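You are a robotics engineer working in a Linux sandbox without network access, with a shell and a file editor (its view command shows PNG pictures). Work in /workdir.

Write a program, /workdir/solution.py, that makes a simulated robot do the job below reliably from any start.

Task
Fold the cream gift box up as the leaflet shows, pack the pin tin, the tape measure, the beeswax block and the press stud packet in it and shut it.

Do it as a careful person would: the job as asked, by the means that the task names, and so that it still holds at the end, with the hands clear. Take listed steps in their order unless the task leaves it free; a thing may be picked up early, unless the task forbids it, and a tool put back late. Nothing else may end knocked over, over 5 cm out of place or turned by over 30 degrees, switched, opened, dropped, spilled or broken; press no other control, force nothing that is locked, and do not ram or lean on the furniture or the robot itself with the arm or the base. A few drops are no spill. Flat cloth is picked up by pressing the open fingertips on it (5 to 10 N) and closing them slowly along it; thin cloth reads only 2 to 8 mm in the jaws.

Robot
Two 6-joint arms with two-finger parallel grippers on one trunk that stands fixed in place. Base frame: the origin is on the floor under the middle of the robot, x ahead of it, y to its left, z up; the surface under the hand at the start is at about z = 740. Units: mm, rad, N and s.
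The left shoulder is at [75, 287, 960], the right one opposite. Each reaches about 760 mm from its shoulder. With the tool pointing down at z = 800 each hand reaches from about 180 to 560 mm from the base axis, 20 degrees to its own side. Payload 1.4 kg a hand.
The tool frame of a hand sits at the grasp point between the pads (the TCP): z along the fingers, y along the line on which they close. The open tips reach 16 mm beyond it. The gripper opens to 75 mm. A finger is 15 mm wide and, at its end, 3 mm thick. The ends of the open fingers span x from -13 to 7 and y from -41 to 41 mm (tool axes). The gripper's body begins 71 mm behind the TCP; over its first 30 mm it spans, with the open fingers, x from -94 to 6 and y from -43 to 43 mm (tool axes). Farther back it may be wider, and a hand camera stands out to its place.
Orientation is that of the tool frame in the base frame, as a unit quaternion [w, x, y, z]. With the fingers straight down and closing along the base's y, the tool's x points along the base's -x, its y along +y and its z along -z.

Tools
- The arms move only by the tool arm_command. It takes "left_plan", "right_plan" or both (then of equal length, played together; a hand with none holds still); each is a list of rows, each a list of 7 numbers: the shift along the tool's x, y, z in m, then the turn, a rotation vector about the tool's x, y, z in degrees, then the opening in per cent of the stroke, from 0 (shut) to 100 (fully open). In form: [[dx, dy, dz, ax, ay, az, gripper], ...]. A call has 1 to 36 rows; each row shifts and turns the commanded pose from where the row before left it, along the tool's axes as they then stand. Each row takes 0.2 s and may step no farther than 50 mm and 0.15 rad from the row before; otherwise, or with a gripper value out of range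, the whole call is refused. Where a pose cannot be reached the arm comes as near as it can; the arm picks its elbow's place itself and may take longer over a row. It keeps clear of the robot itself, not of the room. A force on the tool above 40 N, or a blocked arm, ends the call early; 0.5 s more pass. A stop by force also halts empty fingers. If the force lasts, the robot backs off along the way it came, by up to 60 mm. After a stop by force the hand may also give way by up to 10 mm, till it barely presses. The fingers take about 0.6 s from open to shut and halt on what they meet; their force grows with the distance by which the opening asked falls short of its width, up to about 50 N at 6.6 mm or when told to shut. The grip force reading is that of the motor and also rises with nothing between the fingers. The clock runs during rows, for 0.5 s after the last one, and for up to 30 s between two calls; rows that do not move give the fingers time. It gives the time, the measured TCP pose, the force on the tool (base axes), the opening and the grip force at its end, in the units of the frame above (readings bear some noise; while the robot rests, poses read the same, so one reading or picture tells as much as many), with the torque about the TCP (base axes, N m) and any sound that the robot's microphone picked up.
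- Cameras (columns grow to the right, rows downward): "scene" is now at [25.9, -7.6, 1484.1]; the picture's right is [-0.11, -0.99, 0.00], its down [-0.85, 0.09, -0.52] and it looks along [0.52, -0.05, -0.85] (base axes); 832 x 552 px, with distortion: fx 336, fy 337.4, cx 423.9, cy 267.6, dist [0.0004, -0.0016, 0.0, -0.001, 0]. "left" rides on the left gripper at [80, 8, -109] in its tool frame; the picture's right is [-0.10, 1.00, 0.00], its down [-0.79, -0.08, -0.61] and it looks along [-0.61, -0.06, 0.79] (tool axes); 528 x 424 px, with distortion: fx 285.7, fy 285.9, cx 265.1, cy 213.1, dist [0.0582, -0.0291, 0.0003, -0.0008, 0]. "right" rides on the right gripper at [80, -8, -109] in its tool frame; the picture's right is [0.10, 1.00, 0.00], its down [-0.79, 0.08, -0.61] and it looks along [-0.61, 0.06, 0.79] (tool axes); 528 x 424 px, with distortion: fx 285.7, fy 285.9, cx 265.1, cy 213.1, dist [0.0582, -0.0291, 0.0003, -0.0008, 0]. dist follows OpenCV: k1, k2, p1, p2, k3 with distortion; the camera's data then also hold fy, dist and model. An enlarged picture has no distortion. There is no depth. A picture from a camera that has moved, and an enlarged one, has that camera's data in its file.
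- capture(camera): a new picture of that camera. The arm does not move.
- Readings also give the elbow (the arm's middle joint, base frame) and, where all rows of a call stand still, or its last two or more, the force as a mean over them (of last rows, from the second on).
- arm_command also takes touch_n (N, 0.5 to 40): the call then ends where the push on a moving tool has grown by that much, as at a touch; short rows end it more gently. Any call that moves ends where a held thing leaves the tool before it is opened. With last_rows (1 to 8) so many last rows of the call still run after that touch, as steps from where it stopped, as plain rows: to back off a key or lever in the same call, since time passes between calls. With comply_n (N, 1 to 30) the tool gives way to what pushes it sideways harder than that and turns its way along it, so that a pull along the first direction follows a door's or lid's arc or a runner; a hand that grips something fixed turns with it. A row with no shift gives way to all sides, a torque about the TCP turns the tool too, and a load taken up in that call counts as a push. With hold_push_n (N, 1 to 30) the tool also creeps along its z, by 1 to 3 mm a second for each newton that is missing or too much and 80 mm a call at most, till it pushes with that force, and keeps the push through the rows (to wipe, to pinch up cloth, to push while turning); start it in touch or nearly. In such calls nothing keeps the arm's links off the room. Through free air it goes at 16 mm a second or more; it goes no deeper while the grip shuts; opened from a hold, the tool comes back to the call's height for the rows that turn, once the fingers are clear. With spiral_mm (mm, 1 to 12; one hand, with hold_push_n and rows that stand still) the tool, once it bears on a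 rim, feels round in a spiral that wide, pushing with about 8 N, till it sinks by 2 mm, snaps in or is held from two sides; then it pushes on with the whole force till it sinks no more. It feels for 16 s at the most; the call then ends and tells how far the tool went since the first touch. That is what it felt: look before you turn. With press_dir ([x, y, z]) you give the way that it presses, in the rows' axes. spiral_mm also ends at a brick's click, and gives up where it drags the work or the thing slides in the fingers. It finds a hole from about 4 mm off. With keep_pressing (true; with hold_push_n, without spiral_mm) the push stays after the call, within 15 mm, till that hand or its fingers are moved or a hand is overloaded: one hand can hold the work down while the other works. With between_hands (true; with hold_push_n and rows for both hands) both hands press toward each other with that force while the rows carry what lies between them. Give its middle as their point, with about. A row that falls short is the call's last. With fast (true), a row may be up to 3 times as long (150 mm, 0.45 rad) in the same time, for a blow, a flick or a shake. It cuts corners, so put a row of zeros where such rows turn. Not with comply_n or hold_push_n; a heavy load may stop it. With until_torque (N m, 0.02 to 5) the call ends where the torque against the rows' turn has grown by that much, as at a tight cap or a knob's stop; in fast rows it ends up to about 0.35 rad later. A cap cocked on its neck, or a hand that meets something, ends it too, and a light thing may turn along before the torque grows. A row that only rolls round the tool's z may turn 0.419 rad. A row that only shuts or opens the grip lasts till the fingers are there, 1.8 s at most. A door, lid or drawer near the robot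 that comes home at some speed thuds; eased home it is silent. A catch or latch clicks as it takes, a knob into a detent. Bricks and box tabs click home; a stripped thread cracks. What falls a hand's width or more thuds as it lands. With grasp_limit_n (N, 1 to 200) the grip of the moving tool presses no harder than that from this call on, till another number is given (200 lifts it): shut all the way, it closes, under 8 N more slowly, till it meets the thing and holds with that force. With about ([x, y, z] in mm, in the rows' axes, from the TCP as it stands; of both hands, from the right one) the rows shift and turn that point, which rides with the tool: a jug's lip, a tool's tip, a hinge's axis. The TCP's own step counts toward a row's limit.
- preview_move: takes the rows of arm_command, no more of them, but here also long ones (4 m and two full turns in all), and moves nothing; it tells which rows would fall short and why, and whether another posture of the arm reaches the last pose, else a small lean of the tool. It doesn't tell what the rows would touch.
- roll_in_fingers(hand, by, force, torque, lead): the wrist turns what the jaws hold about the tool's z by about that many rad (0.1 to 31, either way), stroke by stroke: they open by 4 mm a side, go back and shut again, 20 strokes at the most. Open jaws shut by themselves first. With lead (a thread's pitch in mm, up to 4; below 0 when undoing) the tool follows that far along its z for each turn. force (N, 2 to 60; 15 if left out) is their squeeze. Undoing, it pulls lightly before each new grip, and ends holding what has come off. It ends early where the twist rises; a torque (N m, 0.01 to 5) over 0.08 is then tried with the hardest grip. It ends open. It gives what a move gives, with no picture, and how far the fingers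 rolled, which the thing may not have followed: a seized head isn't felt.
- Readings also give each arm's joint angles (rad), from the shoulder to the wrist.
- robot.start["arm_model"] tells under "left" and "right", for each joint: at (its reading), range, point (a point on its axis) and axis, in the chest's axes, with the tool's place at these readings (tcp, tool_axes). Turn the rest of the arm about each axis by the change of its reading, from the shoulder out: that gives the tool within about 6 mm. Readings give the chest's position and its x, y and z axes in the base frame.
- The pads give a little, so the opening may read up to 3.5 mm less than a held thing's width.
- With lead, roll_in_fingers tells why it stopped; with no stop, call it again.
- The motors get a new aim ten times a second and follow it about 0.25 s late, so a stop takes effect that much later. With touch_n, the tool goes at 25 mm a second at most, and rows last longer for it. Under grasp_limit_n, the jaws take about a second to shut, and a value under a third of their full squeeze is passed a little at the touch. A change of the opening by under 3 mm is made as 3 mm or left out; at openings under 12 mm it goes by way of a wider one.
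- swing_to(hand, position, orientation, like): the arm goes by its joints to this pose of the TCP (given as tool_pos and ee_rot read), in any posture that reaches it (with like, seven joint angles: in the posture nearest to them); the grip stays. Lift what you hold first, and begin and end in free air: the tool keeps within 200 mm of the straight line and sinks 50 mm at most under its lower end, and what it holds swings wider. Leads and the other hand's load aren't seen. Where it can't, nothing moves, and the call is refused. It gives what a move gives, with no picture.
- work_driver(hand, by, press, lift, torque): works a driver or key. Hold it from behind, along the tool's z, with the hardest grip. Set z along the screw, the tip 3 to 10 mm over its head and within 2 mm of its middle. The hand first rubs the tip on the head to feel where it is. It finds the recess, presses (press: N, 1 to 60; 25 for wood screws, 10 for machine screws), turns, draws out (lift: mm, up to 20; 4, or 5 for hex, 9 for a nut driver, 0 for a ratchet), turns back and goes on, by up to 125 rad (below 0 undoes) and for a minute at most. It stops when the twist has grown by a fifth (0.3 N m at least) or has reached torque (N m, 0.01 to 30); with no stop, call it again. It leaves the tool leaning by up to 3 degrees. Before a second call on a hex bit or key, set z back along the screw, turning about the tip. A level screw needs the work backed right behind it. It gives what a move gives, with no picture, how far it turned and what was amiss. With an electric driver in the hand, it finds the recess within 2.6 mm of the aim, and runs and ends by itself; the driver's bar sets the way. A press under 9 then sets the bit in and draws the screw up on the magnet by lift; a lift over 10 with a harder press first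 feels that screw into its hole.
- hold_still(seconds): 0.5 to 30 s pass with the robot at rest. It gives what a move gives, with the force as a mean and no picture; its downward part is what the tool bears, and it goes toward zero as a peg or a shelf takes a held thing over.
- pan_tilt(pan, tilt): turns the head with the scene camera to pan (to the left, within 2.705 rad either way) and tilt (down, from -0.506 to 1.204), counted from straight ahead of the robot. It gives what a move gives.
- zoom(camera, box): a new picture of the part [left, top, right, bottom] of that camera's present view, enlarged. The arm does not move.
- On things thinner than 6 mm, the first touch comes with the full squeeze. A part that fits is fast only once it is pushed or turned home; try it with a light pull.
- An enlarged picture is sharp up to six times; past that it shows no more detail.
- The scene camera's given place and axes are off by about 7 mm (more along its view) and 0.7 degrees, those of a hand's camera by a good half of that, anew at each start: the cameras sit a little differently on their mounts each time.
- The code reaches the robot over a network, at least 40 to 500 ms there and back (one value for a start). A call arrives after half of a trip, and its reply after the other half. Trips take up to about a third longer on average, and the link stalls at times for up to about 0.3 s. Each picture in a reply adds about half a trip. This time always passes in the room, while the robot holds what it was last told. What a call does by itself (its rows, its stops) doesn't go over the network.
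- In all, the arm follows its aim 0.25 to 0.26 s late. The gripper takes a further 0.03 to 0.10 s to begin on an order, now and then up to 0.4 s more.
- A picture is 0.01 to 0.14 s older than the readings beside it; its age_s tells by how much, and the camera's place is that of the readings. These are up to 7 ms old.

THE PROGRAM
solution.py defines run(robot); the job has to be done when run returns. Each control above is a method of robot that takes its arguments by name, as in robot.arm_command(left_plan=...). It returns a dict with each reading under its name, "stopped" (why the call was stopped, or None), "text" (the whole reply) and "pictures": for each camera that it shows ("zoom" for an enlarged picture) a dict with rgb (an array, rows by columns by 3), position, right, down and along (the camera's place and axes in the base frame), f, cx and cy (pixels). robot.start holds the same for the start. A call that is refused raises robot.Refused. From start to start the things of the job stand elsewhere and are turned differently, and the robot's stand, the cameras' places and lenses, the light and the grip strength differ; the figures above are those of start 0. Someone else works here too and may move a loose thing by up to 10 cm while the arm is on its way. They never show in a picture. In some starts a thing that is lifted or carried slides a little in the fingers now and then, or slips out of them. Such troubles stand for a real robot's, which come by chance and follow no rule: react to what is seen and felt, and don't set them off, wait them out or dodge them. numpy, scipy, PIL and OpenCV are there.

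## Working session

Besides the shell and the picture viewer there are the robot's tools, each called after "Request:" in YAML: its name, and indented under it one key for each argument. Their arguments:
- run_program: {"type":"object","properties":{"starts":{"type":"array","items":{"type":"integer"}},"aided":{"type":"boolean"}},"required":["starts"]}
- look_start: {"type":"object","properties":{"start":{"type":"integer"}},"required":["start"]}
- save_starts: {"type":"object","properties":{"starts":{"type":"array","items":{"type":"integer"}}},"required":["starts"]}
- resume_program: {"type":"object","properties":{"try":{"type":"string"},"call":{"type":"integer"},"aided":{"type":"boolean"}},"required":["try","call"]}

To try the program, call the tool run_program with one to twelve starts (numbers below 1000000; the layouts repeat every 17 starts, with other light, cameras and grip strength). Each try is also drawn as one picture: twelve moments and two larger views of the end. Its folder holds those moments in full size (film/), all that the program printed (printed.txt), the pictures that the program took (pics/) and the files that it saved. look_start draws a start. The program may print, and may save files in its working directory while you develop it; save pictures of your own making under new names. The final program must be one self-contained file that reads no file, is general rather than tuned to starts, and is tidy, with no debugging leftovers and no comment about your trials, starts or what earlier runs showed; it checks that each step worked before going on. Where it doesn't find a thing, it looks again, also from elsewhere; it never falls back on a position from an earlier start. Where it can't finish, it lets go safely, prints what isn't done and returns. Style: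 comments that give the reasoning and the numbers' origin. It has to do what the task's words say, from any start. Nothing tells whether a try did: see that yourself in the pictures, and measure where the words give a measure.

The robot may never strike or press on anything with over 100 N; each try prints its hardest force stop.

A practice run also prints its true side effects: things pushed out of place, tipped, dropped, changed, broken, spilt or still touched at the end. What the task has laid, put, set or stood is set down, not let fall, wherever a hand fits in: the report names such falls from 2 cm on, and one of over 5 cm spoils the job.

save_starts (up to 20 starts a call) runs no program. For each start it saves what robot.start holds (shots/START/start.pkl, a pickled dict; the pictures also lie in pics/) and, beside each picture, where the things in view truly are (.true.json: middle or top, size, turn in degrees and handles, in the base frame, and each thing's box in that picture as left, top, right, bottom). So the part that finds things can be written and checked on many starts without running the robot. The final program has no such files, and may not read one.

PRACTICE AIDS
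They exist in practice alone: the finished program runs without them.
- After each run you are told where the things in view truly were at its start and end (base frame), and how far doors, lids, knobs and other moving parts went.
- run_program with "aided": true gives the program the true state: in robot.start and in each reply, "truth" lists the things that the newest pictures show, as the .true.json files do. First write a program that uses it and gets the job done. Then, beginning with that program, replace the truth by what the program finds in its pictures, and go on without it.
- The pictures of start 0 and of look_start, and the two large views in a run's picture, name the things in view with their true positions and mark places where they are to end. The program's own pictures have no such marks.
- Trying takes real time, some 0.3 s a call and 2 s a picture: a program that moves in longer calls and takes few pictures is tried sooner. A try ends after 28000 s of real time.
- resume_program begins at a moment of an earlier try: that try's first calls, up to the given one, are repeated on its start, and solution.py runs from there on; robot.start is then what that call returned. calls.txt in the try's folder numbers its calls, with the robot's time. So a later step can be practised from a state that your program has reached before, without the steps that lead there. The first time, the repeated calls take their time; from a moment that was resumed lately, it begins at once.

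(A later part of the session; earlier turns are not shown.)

```bash
cd /workdir; ls; ls dev runs; wc -l dev/*.py
```

```text
dev
m1.png
m2.png
pics
runs
shots
solution.py
start0
dev:
a3.py
a4.py
a5.py
a6.py
a7.py
b.sh
dbg.py
dry.py
e1.py
e2.py
e3.py
e4.py
e5.py
geo.py
lib0.py
mont.py
p1_base.py
p2_model.py
topview.py
vis0.py

runs:
002_start5
003_start5
004_start1
005_start1
006_start7
007_start1
007_start18
008_start7
009_start11
010_start11
011_start11
   22 dev/a3.py
   11 dev/a4.py
   30 dev/a5.py
   36 dev/a6.py
   22 dev/a7.py
   59 dev/dbg.py
   16 dev/dry.py
   27 dev/e1.py
   20 dev/e2.py
   22 dev/e3.py
   20 dev/e4.py
   25 dev/e5.py
   14 dev/geo.py
   98 dev/lib0.py
   13 dev/mont.py
  225 dev/p1_base.py
  274 dev/p2_model.py
   26 dev/topview.py
   43 dev/vis0.py
 1003 total
```

```bash
cd /workdir; cat dev/p1_base.py
```

```text
from collections import namedtuple

import cv2
import numpy as np
from scipy.spatial.transform import Rotation

X, Y, Z = np.eye(3)
SIDES = ("left", "right")
DOWN = np.diag([-1.0, 1.0, -1.0])       # fingers straight down, camera toward the robot
TIP = np.array([0.0, 0.0, 16.0])        # middle of the fingers' ends in the tool frame
TABLE_Z = 740.0


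class Trouble(Exception):
    """A step did not work and could not be put right."""


def unit(v):
    return np.asarray(v, float) / np.linalg.norm(v)


def turn(vector):
    """Rotation matrix of a rotation vector in rad."""
    return cv2.Rodrigues(np.asarray(vector, float))[0]


def rot(axis, degrees):
    return turn(unit(axis) * np.radians(degrees))


def rotvec(matrix):
    return Rotation.from_matrix(matrix).as_rotvec()


def from_quat(q):
    return Rotation.from_quat([q[1], q[2], q[3], q[0]]).as_matrix()


def heading(degrees):
    return np.array([np.cos(np.radians(degrees)), np.sin(np.radians(degrees)), 0.0])


def tool(yaw, lean=0.0, toward=None):
    """Fingers down with their slanted side facing `yaw`, then leant so that the tips lead to `toward`."""
    return rot(np.cross(heading(yaw if toward is None else toward), Z), lean) @ rot(Z, yaw) @ DOWN


# ---------------------------------------------------------------- arms

# A way point: where the fingertips truly go, the opening in mm and the force that they exert there.
Way = namedtuple("Way", "p R grip push", defaults=(None, None, None))

JOINTS = [0, 1, 3, 4, 5, 6]             # the third of the seven listed joints is fixed
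# Dry friction keeps each joint this far (rad) behind its command, and the gears have this much play.
DEAD_BAND = np.array([0.006, 0.024, 0.016, 0.015, 0.014, 0.012])
BACKLASH = np.array([0.003, 0.001, 0.0008, 0.001, 0.0025, 0.001])
STIFFNESS = np.array([80.0, 80.0, 80.0, 40.0, 10.0, 10.0])      # N m / rad


class Arm:
    """Kinematics of one arm, and the command that its joints hold."""

    def __init__(self, start, side):
        model = start["arm_model"][side]
        chest = np.array(start["chest position"])
        self.side = side
        self.q0 = np.array(model["at"])[JOINTS]
        self.limits = np.array(model["range"])[JOINTS]
        self.points = np.array(model["point"])[JOINTS] + chest
        self.axes = np.array([unit(a) for a in np.array(model["axis"])[JOINTS]])
        self.R0 = Rotation.from_matrix(np.array(model["tool_axes"]).T).as_matrix()
        self.tip0 = np.array(model["tcp"]) + chest + self.R0 @ TIP
        self.offset = np.zeros(6)       # true joint angles less the read ones, found from pictures
        self.lead = np.array([-DEAD_BAND, DEAD_BAND])   # command less reading, going down and going up
        self.grip = start[side + "_width"]
        self.read(start)
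        self.reset()

    def read(self, reply):
        q = np.array(reply[self.side + "_joint angles"])[JOINTS]
        # The tool's place is given more finely than the angles, so it refines them.
        p, R, J, _ = self.fk(q)
        miss = np.array(reply[self.side + "_tool_pos"]) + R @ TIP - p
        self.q = q + J[:3].T @ np.linalg.solve(J[:3] @ J[:3].T + 1e4 * np.eye(3), miss)
        self.width = reply[self.side + "_width"]
        self.force = np.array(reply[self.side + "_contact_force"])

    def reset(self):
        """Take the measured pose as the commanded one, as the robot does after a stop."""
        self.command = self.q.copy()
        self.aim = self.q.copy()        # the reading that is wanted, plus what the push adds
        self.drag = np.zeros(6)         # -1 .. 1: the way in which each joint last went
        self.way = Way(*self.pose(), self.grip, np.zeros(3))

    def fk(self, q):
        """Fingertips' place, tool axes, Jacobian and joint places."""
        R, t, points, axes = np.eye(3), np.zeros(3), [], []
        for point, axis, angle in zip(self.points, self.axes, q - self.q0):
            points.append(R @ point + t)
            axes.append(R @ axis)
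            step = turn(axis * angle)
            t = t + R @ (point - step @ point)
            R = R @ step
        p, points, axes = R @ self.tip0 + t, np.array(points), np.array(axes)
        return p, R @ self.R0, np.vstack([np.cross(axes, p - points).T, axes.T]), points

    def ik(self, p, R, q):
        """Joint angles for a pose, from q on, or None."""
        weight = np.array([1, 1, 1, 200, 200, 200.0])
        for _ in range(40):
            p1, R1, J, _ = self.fk(q)
            miss = np.r_[p - p1, cv2.Rodrigues(R @ R1.T)[0].ravel()] * weight
            if np.abs(miss).max() < 0.02:
                return q
            J = J * weight[:, None]
            step = np.linalg.solve(J.T @ J + 25 * np.eye(6), J.T @ miss)
            q = q + step * min(1.0, 0.4 / np.abs(step).max())
        return None

    def true_q(self, offset=None):
        return self.q + (self.offset if offset is None else offset) - BACKLASH * self.drag

    def pose(self):
        """Where the fingertips truly are."""
        return self.fk(self.true_q())[:2]

    def steps(self, ways, speed, spin):
        """The way points cut into rows of at most `speed` mm and `spin` rad."""
        rows, a = [], self.way
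        for way in ways:
            b = Way(*(old if new is None else new for old, new in zip(a, way)))
            d = rotvec(a.R.T @ b.R)
            n = int(np.ceil(max(np.linalg.norm(b.p - a.p) / speed, np.linalg.norm(d) / spin,
                                np.linalg.norm(b.push - a.push) / 5.0, 1.0)))
            rows += [Way(a.p + (b.p - a.p) * k, a.R @ turn(d * k), b.grip, a.push + (b.push - a.push) * k)
                     for k in np.arange(1, n + 1) / n]
            a = b
        return rows

    def commands(self, rows):
        """For each row (command, aim, drag): the command leads the wanted angles by the dead band."""
        out, aim, drag, q = [], self.aim, self.drag, self.aim + self.offset
        for way in rows:
            q = self.ik(way.p, way.R, q)
            if q is None:
                raise Trouble(f"the {self.side} hand cannot reach {np.round(way.p)}")
            new = q - self.offset + self.fk(q)[2][:3].T @ way.push / 1000 / STIFFNESS
            drag = np.clip(drag + (new - aim) / 0.002, -1, 1)
            aim = new
            lead = np.abs(drag) * np.where(drag > 0, self.lead[1], self.lead[0])
            command = aim + lead + BACKLASH * drag
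            if np.any(command < self.limits[:, 0]) or np.any(command > self.limits[:, 1]):
                raise Trouble(f"the {self.side} arm would pass a joint's end at {np.round(way.p)}")
            out.append((command, aim, drag))
        return out

    def row(self, q_from, q_to, grip):
        (p0, R0), (p1, R1) = self.fk(q_from)[:2], self.fk(q_to)[:2]
        shift = R0.T @ (p1 - R1 @ TIP - p0 + R0 @ TIP) / 1000
        opening = np.clip(grip / 0.75, 0, 100)
        return [float(x) for x in (*shift, *np.degrees(rotvec(R0.T @ R1)), opening)]


def row_share(row):
    """A row's size as a share of the largest allowed one (50 mm, 0.15 rad, less a margin)."""
    return max(np.linalg.norm(row[:3]) / 0.048, np.linalg.norm(row[3:6]) / 8.3)


class Rig:
    """Moves both hands along way points."""

    def __init__(self, robot):
        self.robot = robot
        self.arms = {side: Arm(robot.start, side) for side in SIDES}
        self.reply = robot.start

    def note(self, reply):
        self.reply = reply
        for arm in self.arms.values():
            arm.read(reply)
        return reply

    def move(self, speed=30.0, spin=0.12, rest=1, **ways):
        tracks = {side: self.arms[side].steps(w, speed, spin) for side, w in ways.items()}
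        count = max(map(len, tracks.values())) + rest
        tracks = {side: t + t[-1:] * (count - len(t)) for side, t in tracks.items()}
        plans = {side: self.arms[side].commands(t) for side, t in tracks.items()}
        rows = {side: [] for side in tracks}
        last = {side: self.arms[side].command for side in tracks}
        for i in range(count):
            # Where joints turn round, the command jumps across their dead bands: split such rows.
            parts = int(max(row_share(self.arms[s].row(last[s], plans[s][i][0], 0)) for s in tracks)) + 1
            for side in tracks:
                qs = np.linspace(last[side], plans[side][i][0], parts + 1)
                rows[side] += [self.arms[side].row(a, b, tracks[side][i].grip) for a, b in zip(qs, qs[1:])]
                last[side] = qs[-1]
        for side in tracks:
            arm = self.arms[side]
            arm.command, arm.aim, arm.drag = plans[side][-1]
            arm.way, arm.grip = tracks[side][-1], tracks[side][-1].grip
        for i in range(0, len(rows[side]), 36):
            reply = self.note(self.robot.arm_command(**{s + "_plan": r[i:i + 36] for s, r in rows.items()}))
            if reply["stopped"] or "out of reach" in reply["text"]:
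                for side in tracks:
                    self.arms[side].reset()
                raise Trouble(reply["stopped"] or [k for k in reply["text"].split("\n") if "out of reach" in k][0])

    def settle(self, *sides, within=1.0, tries=3):
        """In free air: learn the dead bands from what is left over, till the tips are where they should be."""
        for _ in range(tries):
            late = [s for s in sides
                    if np.linalg.norm(self.arms[s].pose()[0] - self.arms[s].way.p) > within]
            if not late:
                return
            for arm in (self.arms[s] for s in late):
                left_over = arm.aim - (arm.q - BACKLASH * arm.drag)
                for j in np.flatnonzero(np.abs(left_over) > 0.001):
                    if abs(arm.drag[j]) == 1:
                        k = int(arm.drag[j] > 0)
                        arm.lead[k, j] += 0.8 * left_over[j]
                    if left_over[j] * arm.drag[j] > 0 or abs(left_over[j]) > 0.003:
                        arm.drag[j] = np.sign(left_over[j])
                arm.lead = np.clip(arm.lead, [-2 * DEAD_BAND, 0.3 * DEAD_BAND], [-0.3 * DEAD_BAND, 2 * DEAD_BAND])
            self.move(rest=1, **{s: [Way(None)] for s in late})
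```

```bash
cd /workdir; cat dev/p2_model.py
```

```text
# ---------------------------------------------------------------- the box

def mirrored(half):
    return half + [(-u, v) for u, v in half[::-1]]


def blank_panels():
    """name: (parent, a point on the crease, the way the panel extends from it, outline), measured on the flat blank.

    u runs across the box, away from the robot; v runs from the lid to the front wall.
    """
    panels = {
        "base": (None, None, None, mirrored([(96, 79.6), (96, -79.6)])),
        "front": ("base", (0, 79.6), (0, 1), mirrored([(96, 134.6), (96, 79.6)])),
        "rim": ("front", (0, 134.6), (0, 1), mirrored([(93, 139.4), (93, 134.6)])),
        "inner": ("rim", (0, 139.4), (0, 1), mirrored([(35.5, 192.5), (37, 194.3), (68.5, 194.3), (70, 192.5),
                                                       (90.5, 192.5), (93, 139.4)])),
        "back": ("base", (0, -79.6), (0, -1), mirrored([(96, -79.6), (96, -134.6)])),
        "lid": ("back", (0, -134.6), (0, -1), mirrored([(92.4, -134.6), (92.4, -286)])),
        "flap": ("lid", (0, -286), (0, -1), mirrored([(88, -286), (76, -333.5)])),
    }
    ear = [(97.5, 77.3), (97.5, 136.3), (139.5, 136.3), (149.5, 116.5), (149.5, 77.3)]
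    wing = [(92.4, -138.5), (102, -140.5), (111, -146), (121, -157), (130, -171), (140, -191), (140, -263),
            (92.4, -281)]
    for name, s in (("far", 1), ("near", -1)):
        panels[name] = ("base", (96 * s, 0), (s, 0), [(u * s, v) for u, v in
                                                     ((96, 77.3), (151, 77.3), (151, -77.3), (96, -77.3))])
        for end, t in (("front", 1), ("back", -1)):
            panels[f"{name} {end} ear"] = (name, (0, 77.3 * t), (0, t), [(u * s, v * t) for u, v in ear])
        panels[name + " wing"] = ("lid", (92.4 * s, 0), (s, 0), [(u * s, v) for u, v in wing])
    return panels


PANELS = blank_panels()
CREASES = [name for name in PANELS if name != "base"]
CARD = 1.6      # thickness, mm


def edge_samples(step=4.0):
    """Points along all panels' edges on the flat blank: place, direction, outward normal, panel's index."""
    out = []
    for index, (_, _, _, outline) in enumerate(PANELS.values()):
        corners = np.c_[np.array(outline, float), np.zeros(len(outline))]
        sense = np.sign(np.cross(corners, np.roll(corners, -1, 0))[:, 2].sum())
        for a, b in zip(corners, np.roll(corners, -1, 0)):
            length, along = np.linalg.norm(b - a), unit(b - a)
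            out += [(a + along * s, along, np.cross(along, Z) * sense, index)
                    for s in np.arange(3.0, length - 2.9, step)]
    return [np.array(column) for column in zip(*out)]


EDGE_POINT, EDGE_ALONG, EDGE_OUT, EDGE_PANEL = edge_samples()


def panel_frames(place, angles):
    """Rotation and shift that carry each panel from the flat blank into the room."""
    frames = {"base": (turn(Z * place[2]), np.array([place[0], place[1], TABLE_Z + CARD / 2]))}
    for name, angle in zip(CREASES, angles):
        parent, point, way, _ = PANELS[name]
        (R, t), point = frames[parent], np.array([*point, 0.0])
        step = turn(np.array([way[1], -way[0], 0.0]) * angle)
        frames[name] = (R @ step, t + R @ (point - step @ point))
    return frames


# ---------------------------------------------------------------- pictures

class View:
    """A picture with its lens, and the place and axes (columns: right, down, along) given for its camera."""

    def __init__(self, picture, camera):
        self.camera, self.rgb = camera, picture["rgb"]
        self.f = np.array([picture["f"], picture.get("fy", picture["f"])])
        self.centre = np.array([picture["cx"], picture["cy"]])
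        self.dist = np.array(picture.get("dist", np.zeros(5)))
        self.p = np.array(picture["position"], float)
        self.R = Rotation.from_matrix(np.c_[picture["right"], picture["down"], picture["along"]]).as_matrix()

    def pixels(self, points):
        """Pixels of points given in the camera's axes."""
        x, y = np.moveaxis(points[..., :2] / np.maximum(points[..., 2:], 1.0), -1, 0)
        k1, k2, p1, p2, _ = self.dist
        r2 = np.minimum(x * x + y * y, 2.0)     # the lens model holds only inside the picture
        g = 1 + k1 * r2 + k2 * r2 * r2
        return self.centre + self.f * np.stack([x * g + 2 * p1 * x * y + p2 * (r2 + 2 * x * x),
                                                y * g + 2 * p2 * x * y + p1 * (r2 + 2 * y * y)], -1)

    def inside(self, px, margin=3):
        size = np.array(self.rgb.shape[1::-1])
        return np.all((px > margin) & (px < size - 1 - margin), -1)


def sample(image, px):
    px = px.astype(np.float32)
    return cv2.remap(image, px[..., 0], px[..., 1], cv2.INTER_LINEAR, borderMode=cv2.BORDER_REPLICATE)


# The estimate's parts: joint offsets and camera mounts (shift, turn), the box's x, y and turn, its creases,
# and what a single picture's camera pose is off by beyond that.
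OFFSET = {"left": slice(0, 6), "right": slice(6, 12)}
MOUNT = {"left": slice(12, 18), "right": slice(18, 24), "scene": slice(24, 30)}
PLACE, FOLDS, JITTER = slice(30, 33), slice(33, 33 + len(CREASES)), slice(33 + len(CREASES), 39 + len(CREASES))
APEX = np.array([[6.3, -39.0, 15.0], [6.3, 39.0, 15.0]])    # the open fingers' ends as the hand camera sees them


class Estimate:
    """An iterated Kalman filter over the robot's errors and the box's state, fed with edges in pictures."""

    def __init__(self, rig):
        self.rig = rig
        self.x, spread = np.zeros(JITTER.stop), np.full(JITTER.stop, 1e-4)
        for side in SIDES:
            spread[OFFSET[side]] = [0.02, 0.03, 0.03, 0.05, 0.04, 0.05]
            spread[MOUNT[side]] = [4, 4, 4, 0.006, 0.006, 0.006]
        spread[MOUNT["scene"]] = [6, 6, 9, 0.011, 0.011, 0.011]
        self.P = np.diag(spread ** 2)

    def forget(self, part, spread, value=None):
        self.P[part, :] = self.P[:, part] = 0
        index = np.arange(len(self.x))[part]
        self.P[index, index] = np.square(spread)
        if value is not None:
            self.x[part] = value

    def camera_pose(self, view, x=None):
        x = self.x if x is None else x
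        p, R, mount = view.p, view.R, x[MOUNT[view.camera]]
        p, R = p + R @ mount[:3], R @ turn(mount[3:])
        if view.camera in SIDES:
            arm = self.rig.arms[view.camera]
            (p0, R0), (p1, R1) = arm.fk(arm.q)[:2], arm.fk(arm.true_q(x[OFFSET[view.camera]]))[:2]
            step = turn(x[JITTER][3:]) @ R1 @ R0.T
            p, R = p1 + x[JITTER][:3] + step @ (p - p0), step @ R
        return p, R

    def edge_points(self, x, chosen, lift):
        frames = panel_frames(x[PLACE], x[FOLDS])
        R, t = (np.array([f[k] for f in frames.values()])[EDGE_PANEL[chosen]] for k in (0, 1))
        return np.einsum("nij,nj->ni", R, EDGE_POINT[chosen] + lift) + t

    def update(self, residual, parts, x, noise, robust=True):
        """Gauss-Newton on the prior and robustly weighted residuals; gives the new state and its covariance."""
        index = np.concatenate([np.arange(len(x))[part] for part in parts])
        information = np.linalg.inv(self.P)
        for _ in range(2):
            e = residual(x)
            J = np.zeros((len(e), len(x)))
            for i in index:
                nudged = x.copy()
                nudged[i] += 1e-4
                J[:, i] = (residual(nudged) - e) / 1e-4
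            step = np.zeros(len(x))
            for _ in range(4):
                w = 1 / (1 + robust * ((e + J @ step) / noise) ** 2) ** 2 / noise ** 2
                H = J.T @ (w[:, None] * J) + information
                step = -np.linalg.solve(H, J.T @ (w * e) + information @ (x - self.x))
            x = x + step
        return x, np.linalg.inv(H)

    def accept(self, x, P):
        self.x, self.P = x, (P + P.T) / 2
        for side, arm in self.rig.arms.items():
            # The arm stays where it is, so its way point moves with the new offsets.
            q = arm.ik(arm.way.p, arm.way.R, arm.aim + arm.offset)
            p, R = arm.fk(q - arm.offset + x[OFFSET[side]])[:2]
            arm.offset, arm.way = x[OFFSET[side]].copy(), arm.way._replace(p=p, R=R)

    def see_fingertips(self, view):
        """The open fingers' ends in a hand's picture tell where its camera sits."""
        arm = self.rig.arms[view.camera]
        p, R = arm.fk(arm.q)[:2]
        points = (p + (APEX - TIP) @ R.T - view.p) @ view.R

        def predict(x):
            mount = x[MOUNT[view.camera]]
            return view.pixels((points - mount[:3]) @ turn(mount[3:]))

        found = [finger_apex(view.rgb.max(2).astype(np.float32), px) for px in predict(self.x)]
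        if any(px is None for px in found):
            return False
        self.accept(*self.update(lambda x: (predict(x) - found).ravel(), [MOUNT[view.camera]], self.x, 1.0, False))
        return True

    def see_outline(self, view, reach=24):
        """Fit the card's outline against the blue table; gives the number of edge points that agree."""
        self.forget(JITTER, [0.8] * 3 + [0.003] * 3, 0.0)
        rgb = cv2.GaussianBlur(view.rgb.astype(np.float32), (0, 0), 0.7)
        light = rgb.sum(2) + 20
        warm, red = (rgb[..., 0] - rgb[..., 2]) / light, rgb[..., 0].copy()
        parts = [MOUNT[view.camera], PLACE, FOLDS]
        if view.camera in SIDES:
            parts += [OFFSET[view.camera], JITTER]
        x = self.x
        for span in [s for s in (48, 24, 12, 6, 4) if s <= reach]:
            chosen, lift, px, normal = self.silhouette(view, x)
            t = np.arange(-span - 3, span + 3.1, 0.5)
            line = px[:, None] + normal[:, None] * t[:, None]
            w, l, r = (sample(image, line) for image in (warm, light, red))
            # Card inside, table outside; a much darker outside is a finger.
            step = (r[:, 5:-7] - r[:, 7:-5]) * ((w[:, :-12] > 0.02) & (w[:, 12:] < -0.04)
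                                                & (l[:, 12:] > 0.3 * l[:, :-12]))
            k, i = step[:, 1:-1].argmax(1) + 1, np.arange(len(px))
            bend = np.minimum(-1e-3, step[i, k - 1] - 2 * step[i, k] + step[i, k + 1])
            target = px + normal * (t[6:-6][k] + 0.25 * (step[i, k - 1] - step[i, k + 1]) / bend)[:, None]
            good = step[i, k] > 8
            if good.sum() < 20:
                return 0
            chosen, lift, target, normal = chosen[good], lift[good], target[good], normal[good]

            def residual(x):
                p, R = self.camera_pose(view, x)
                return ((view.pixels((self.edge_points(x, chosen, lift) - p) @ R) - target) * normal).sum(1)

            x, P = self.update(residual, parts, x, span / 4)
        self.accept(x, P)
        self.fitted = target, residual(x)
        return int((np.abs(residual(x)) < 1.5).sum())

    def silhouette(self, view, x):
        """The edge samples on the box's outline in a picture: indices, lift to the card's face, pixels, normals."""
        p, R = self.camera_pose(view, x)
        frames = panel_frames(x[PLACE], x[FOLDS])
        every = np.arange(len(EDGE_POINT))
        point = self.edge_points(x, every, 0.0)
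        along, out, up = (self.edge_points(x, every, d) - point for d in (EDGE_ALONG, EDGE_OUT, Z))
        across = np.cross(point - p, along)
        across *= (np.sign((across * out).sum(1)) / np.linalg.norm(across, axis=1))[:, None]
        clear = ~hidden(frames, p, point + 2.5 * across, beyond=True)
        lift = np.sign((across * up).sum(1))[:, None] * Z * CARD / 2
        local = (self.edge_points(x, every, lift) - p) @ R
        px = view.pixels(local)
        tangent = view.pixels(local + along @ R) - px
        normal = np.c_[tangent[:, 1], -tangent[:, 0]] / (np.linalg.norm(tangent, axis=1)[:, None] + 1e-9)
        normal *= np.sign(((view.pixels(local + across @ R) - px) * normal).sum(1))[:, None]
        keep = clear & (local[:, 2] > 30) & view.inside(px)
        return every[keep], lift[keep], px[keep], normal[keep]


def hidden(frames, eye, points, beyond=False):
    """Which sight lines meet a panel before their point (with `beyond`: anywhere)."""
    met = np.zeros(len(points), bool)
    for name, (R, t) in frames.items():
        a, d = (eye - t) @ R, (points - eye) @ R
        share = -a[2] / np.where(np.abs(d[:, 2]) < 1e-6, 1e-6, d[:, 2])
        u, v = (a[:2] + share[:, None] * d[:, :2]).T
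        inside, outline = np.zeros(len(points), bool), PANELS[name][3]
        for (u0, v0), (u1, v1) in zip(outline, outline[1:] + outline[:1]):
            if v0 != v1:
                inside ^= ((v0 > v) != (v1 > v)) & (u < u0 + (v - v0) * (u1 - u0) / (v1 - v0))
        met |= inside & (share > 0) & (beyond | (share < 1 - 1.5 / np.linalg.norm(d, axis=1)))
    return met


def finger_apex(bright, guess):
    """The topmost point of the dark finger near a pixel, or None where the background is dark too."""
    x0, y0 = int(guess[0]) - 30, int(guess[1]) - 30
    patch = bright[y0:y0 + 75, x0:x0 + 61]
    dark = (patch < np.percentile(patch[55:], 10) * 1.5 + 12).astype(np.uint8)
    labels = cv2.connectedComponents(dark)[1]
    if not dark[-3:].any():
        return None
    ys, xs = np.nonzero(labels == np.bincount(labels[-3:][dark[-3:] > 0]).argmax())
    top = ys.min()
    ends = xs[ys < top + 4]
    if not 4 <= top <= 60 or np.ptp(ends) > 12 or not 2 <= ends.mean() <= 58:
        return None
    middle = round(ends.mean())
    column = patch[top - 4:top + 6, middle - 1:middle + 2].mean(1)
    high, low = column[0], column[-2:].mean()
    if high < 1.6 * low:
        return None
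    return np.array([x0 + ends.mean(), y0 + top - 4.5 + np.clip((column - low) / (high - low), 0, 1).sum()])
```

```bash
cd /workdir; cat dev/dbg.py dev/b.sh dev/e4.py dev/e5.py dev/dry.py dev/mont.py
```

```text
import pickle
np.set_printoptions(precision=1, suppress=True, linewidth=220)
TN={'back wall':'back','front wall':'front','right side':'near','left side':'far','wall top':'rim','inner wall':'inner','right back ear':'near back ear','right front ear':'near front ear','left back ear':'far back ear','left front ear':'far front ear','right lid wing':'near wing','left lid wing':'far wing','lid':'lid','lid flap':'flap'}
def truth_place(r):
    t=[t for t in r.get('truth',[]) if t['name']=='cream gift box']
    return np.array([*t[0]['centre'][:2],np.radians((t[0]['yaw'])%360-180)]) if t else None
def truth_angles(r): return {TN[t['name'][15:]]:t['now'] for t in r.get('truth',[]) if 'now' in t}
def state(r):
    t=[t for t in r.get('truth',[]) if t['name']=='cream gift box']
    return str([(*x['centre'],x['yaw']%360-180,x['tilt']) for x in t])+str({k:int(v) for k,v in truth_angles(r).items() if abs(v)>0.5})
class Lab:
    def __init__(s,robot,blob=None):
        if blob:
            import base64
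            x,P,A,*sc=pickle.loads(base64.b64decode(blob)); s.robot=robot; s.rig=Rig.__new__(Rig); s.rig.robot=robot; s.rig.reply=robot.start; s.A=s.rig.arms={}
            for h,d in A.items(): s.A[h]=Arm.__new__(Arm); s.A[h].__dict__.update(d); s.A[h].way=Way(*d['way'])
            s.est=Estimate(s.rig); s.est.x,s.est.P=x,P; s.scene=s.view('scene'); return
        s.robot=robot; s.rig=Rig(robot); s.est=Estimate(s.rig); s.scene=View(robot.start['pictures']['scene'],'scene'); s.A=s.rig.arms
        p=truth_place(robot.start)
        if p is not None: s.est.forget(PLACE,[3,3,.02],p)
    @property
    def R(s): return turn(Z*s.est.x[PLACE][2])
    @property
    def c(s): return np.r_[s.est.x[PLACE][:2],TABLE_Z]
    def at(s,p,R=None,g=None,push=None,pt=None):
        R=None if R is None else s.R@R
        p=s.c+s.R@np.array(p,float)
        if pt is not None: p=p-R@(np.array(pt,float)-TIP)
        return Way(p,R,g,None if push is None else s.R@np.array(push,float))
    def say(s,tag,*hs):
        o=f"{tag} "
        for h in hs:
            a=s.A[h]; p,R=a.pose(); o+=f"{h[0]}:{s.R.T@(p-s.c)} e{s.R.T@(p-a.way.p)} F{np.round(s.R.T@a.force).astype(int)} w{a.width:.0f} "
        print(o,state(s.rig.reply))
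    def go(s,tag,settle=False,**kw):
        s.rig.move(**kw); hs=[h for h in SIDES if h in kw]
        if settle: s.rig.settle(*hs)
        if tag: s.say(tag,*hs)
    def view(s,cam):
        return View(s.robot.capture(camera=cam)['pictures'][cam],cam)
    def zoom(s,p=(0,0,30),half=170):
        v=s.scene; l=(s.c+s.R@np.array(p,float)-v.p)@v.R; c=v.pixels(l); h=v.f[0]*half/l[2]
        r=s.robot.zoom(camera='scene',box=[int(max(0,c[0]-1.5*h)),int(max(0,c[1]-h)),int(min(831,c[0]+1.5*h)),int(min(551,c[1]+h))])
        print('   zoom',state(r)); return View(r['pictures']['zoom'],'scene')
    def calibrate(s):
        e=s.est; park={'left':Way(np.array([330,380,960.]),DOWN,75),'right':Way(np.array([300,-480,960.]),tool(-30),75)}
        s.rig.move(left=[park['left']],right=[park['right']],speed=40)
        print('scene',e.see_outline(s.zoom((0,-70,0),220),48))
        for h,sg in (('right',-1),('left',1)):
            for k,(dx,dy,z,dyaw,dl) in enumerate(((0,0,130,0,0),(30,40,110,-55,10),(-20,40,110,55,10),(0,60,90,0,25))):
                P=s.c+[dx,dy*sg+30*sg-30,z]; d=P[:2]-[60,sg*300]; az=np.degrees(np.arctan2(d[1],d[0])); r=np.linalg.norm(d)
                s.rig.move(**{h:[Way(P,tool(az+dyaw,np.clip((r-380)/6,0,30)+dl,az))]},speed=40,rest=2); s.rig.settle(h,within=3)
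                v=s.view(h); f=e.see_fingertips(v); n=e.see_outline(v,48)
                print(h,f,n,'%.2f'%np.median(np.abs(e.fitted[1])),e.x[OFFSET[h]]*1000,e.x[MOUNT[h]][:3],e.x[PLACE]*[1,1,57.3])
            s.rig.move(**{h:[park[h]]},speed=40)
    def save(s,name='state.pkl'):
        print('STATE',s.rig.reply['t'])
        pickle.dump((s.est.x,s.est.P,{h:{k:(tuple(v) if k=='way' else v) for k,v in a.__dict__.items()} for h,a in s.A.items()}),open(name,'wb'))
#!/bin/bash
# b.sh exp [state.pkl]
cd /workdir; (cat dev/p1_base.py dev/p2_model.py dev/dbg.py; [ -n "$2" ] && echo "BLOB='$(base64 -w0 $2)'"; cat dev/$1.py) > solution.py; python3 -c "import ast;ast.parse(open('/workdir/solution.py').read())"
def run(robot):
    L=Lab(robot); L.calibrate(); L.save(); at=L.at
    RL=tool(-60,35); RR=tool(90,35,45); O=(0,0,0)
    L.go('above',left=[at([0,60,90],RL,0)],right=[at([-160,-45,90],RR,0)])
    L.go('near',True,left=[at([0,60,12],RL,0)],right=[at([-160,-45,12],RR,0)],speed=15)
    for z in (8,6,4,2,0,-2):
        L.go(f'z{z}',left=[at([0,60,z+1.6])],right=[at([-160,-45,z])],speed=2)
    L.go('z3',left=[at([0,60,4],push=[0,0,-5])],right=[at([-160,-45,3])],speed=2)
    for f in (10,15):
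        L.go(f'f{f}',left=[at([0,60,4],push=[0,0,-f])],speed=2); a=L.A['left']; print((a.command-a.q)*1000,a.fk(a.q)[2][:3].T@a.force/1000)
    L.view('right')
    for u in (-155,-152,-149):
        L.go(f'u{u}',right=[at([u,-45,3])],speed=2)
    L.go('push',right=[at([-151,-45,3],push=[6,0,0])],speed=2); L.view('right')
    for a in (5,10,20,35,50,70,90,110):
        t=np.radians(a); f=max(0,6-a/4)
        L.go(f'arc{a}',right=[at([-96-(55-min(a/3,12))*np.cos(t),-45,3+(55-min(a/3,12))*np.sin(t)],push=[f,0,0])],speed=3)
        if a in (20,110): L.view('right')
    L.go('off',right=[at([-160,-45,70])],speed=10); L.zoom()
    print(state(robot.hold_still(seconds=5))); print(state(robot.hold_still(seconds=20)))
def run(robot):
    L=Lab(robot,BLOB); at=L.at
    RL=tool(-60,35)
    L.go('',left=[at([0,60,90],RL,0)],right=[at([-165,-45,90],tool(90,20),0)])
    L.go('',left=[at([0,60,12],RL,0)],speed=15)
    L.go('hold',left=[at([0,60,4],push=[0,0,-12])],speed=3)
    for name,RR,g,pt,f in (('outerflat',tool(90,0),0,(0,3,16),7),('padflat',tool(90,0),40,(0,-20,16),7),('padflat',tool(90,0),40,(0,-20,16),11)):
        if (RR@Y)[0]<0: pt=(pt[0],-pt[1],pt[2])
        a=lambda p,F=(0,0,0):at(p,RR,g,F,pt=pt)
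        L.go('',right=[a([-160,-45,30])])
        L.go('',True,right=[a([-158,-45,8])],speed=8)
        L.go(name,right=[a([-156,-45,-.5])],speed=2)
        L.go('in',right=[a([-151,-45,-.5]),a([-151,-45,-.5],[f/2,0,0]),a([-151,-45,-.5],[f,0,0])],speed=2)
        for z in (3,6,10,20):
            L.go(f'up{z}',right=[a([-151+z*z/110,-45,z],[f,0,0])],speed=2)
        L.view('right')
        if truth_angles(L.rig.reply).get('near',0)>5: break
    else: return
    for q in (40,60,90,110):
        t=np.radians(q)
        L.go(f'arc{q}',right=[a([-96-48*np.cos(t),-45,48*np.sin(t)])],speed=4)
        if q in (60,90): L.go('back',right=[a([-96-48*np.cos(t)-25,-45,48*np.sin(t)])],speed=4)
    L.view('right')
    L.go('off',right=[a([-170,-45,60])],speed=10); L.zoom()
    print(state(robot.hold_still(seconds=5))); print(state(robot.hold_still(seconds=20)))
# dry run: ideal arms, no pictures; catches unreachable way points
import sys,pickle,json
src=open('/workdir/solution.py').read(); G={'__name__':'x'}; exec(src,G); np=G['np']
s=int(sys.argv[1]); st=pickle.load(open(f'/workdir/shots/{s}/start.pkl','rb')); st['truth']=json.load(open(f'/workdir/shots/{s}/pics/000_scene.true.json'))['things']
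class Robot:
    start=st; rows=0; calls=0
    def arm_command(s,**k): s.rows+=len(next(iter(k.values()))); s.calls+=1; return st
    def capture(s,camera): return st
    def zoom(s,**k): return dict(st,pictures={'zoom':st['pictures']['scene']})
    def hold_still(s,**k): return st
def note(s,r):
    for a in s.arms.values(): a.q=a.aim+G['BACKLASH']*a.drag; a.width=a.grip
    return r
G['Rig'].note=note; E=G['Estimate']; E.see_outline=lambda s,*a,**k:100; E.see_fingertips=lambda s,v:True; E.fitted=(0,[0]); G['print']=lambda *a,**k:None
G['Lab'].save=lambda *a:None
r=Robot(); G['run'](r); print('dry ok',r.calls,r.rows)
import sys,glob,cv2,numpy as np
# mont.py cols width files...
cols=int(sys.argv[1]); w=int(sys.argv[2]); fs=sys.argv[3:]
ims=[]
for f in fs:
    im=cv2.imread(f); im=cv2.resize(im,(w,int(im.shape[0]*w/im.shape[1])),interpolation=cv2.INTER_AREA)
    cv2.putText(im,f.split('/')[-1][:-4],(4,16),0,.55,(0,255,255),1); ims.append(im)
rows=[]
for i in range(0,len(ims),cols):
    r=ims[i:i+cols]; h=max(x.shape[0] for x in r); R=np.zeros((h,w*cols,3),np.uint8)
    for j,x in enumerate(r): R[:x.shape[0],j*w:(j+1)*w]=x
    rows.append(R)
cv2.imwrite('/workdir/m1.png',np.vstack(rows))
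```

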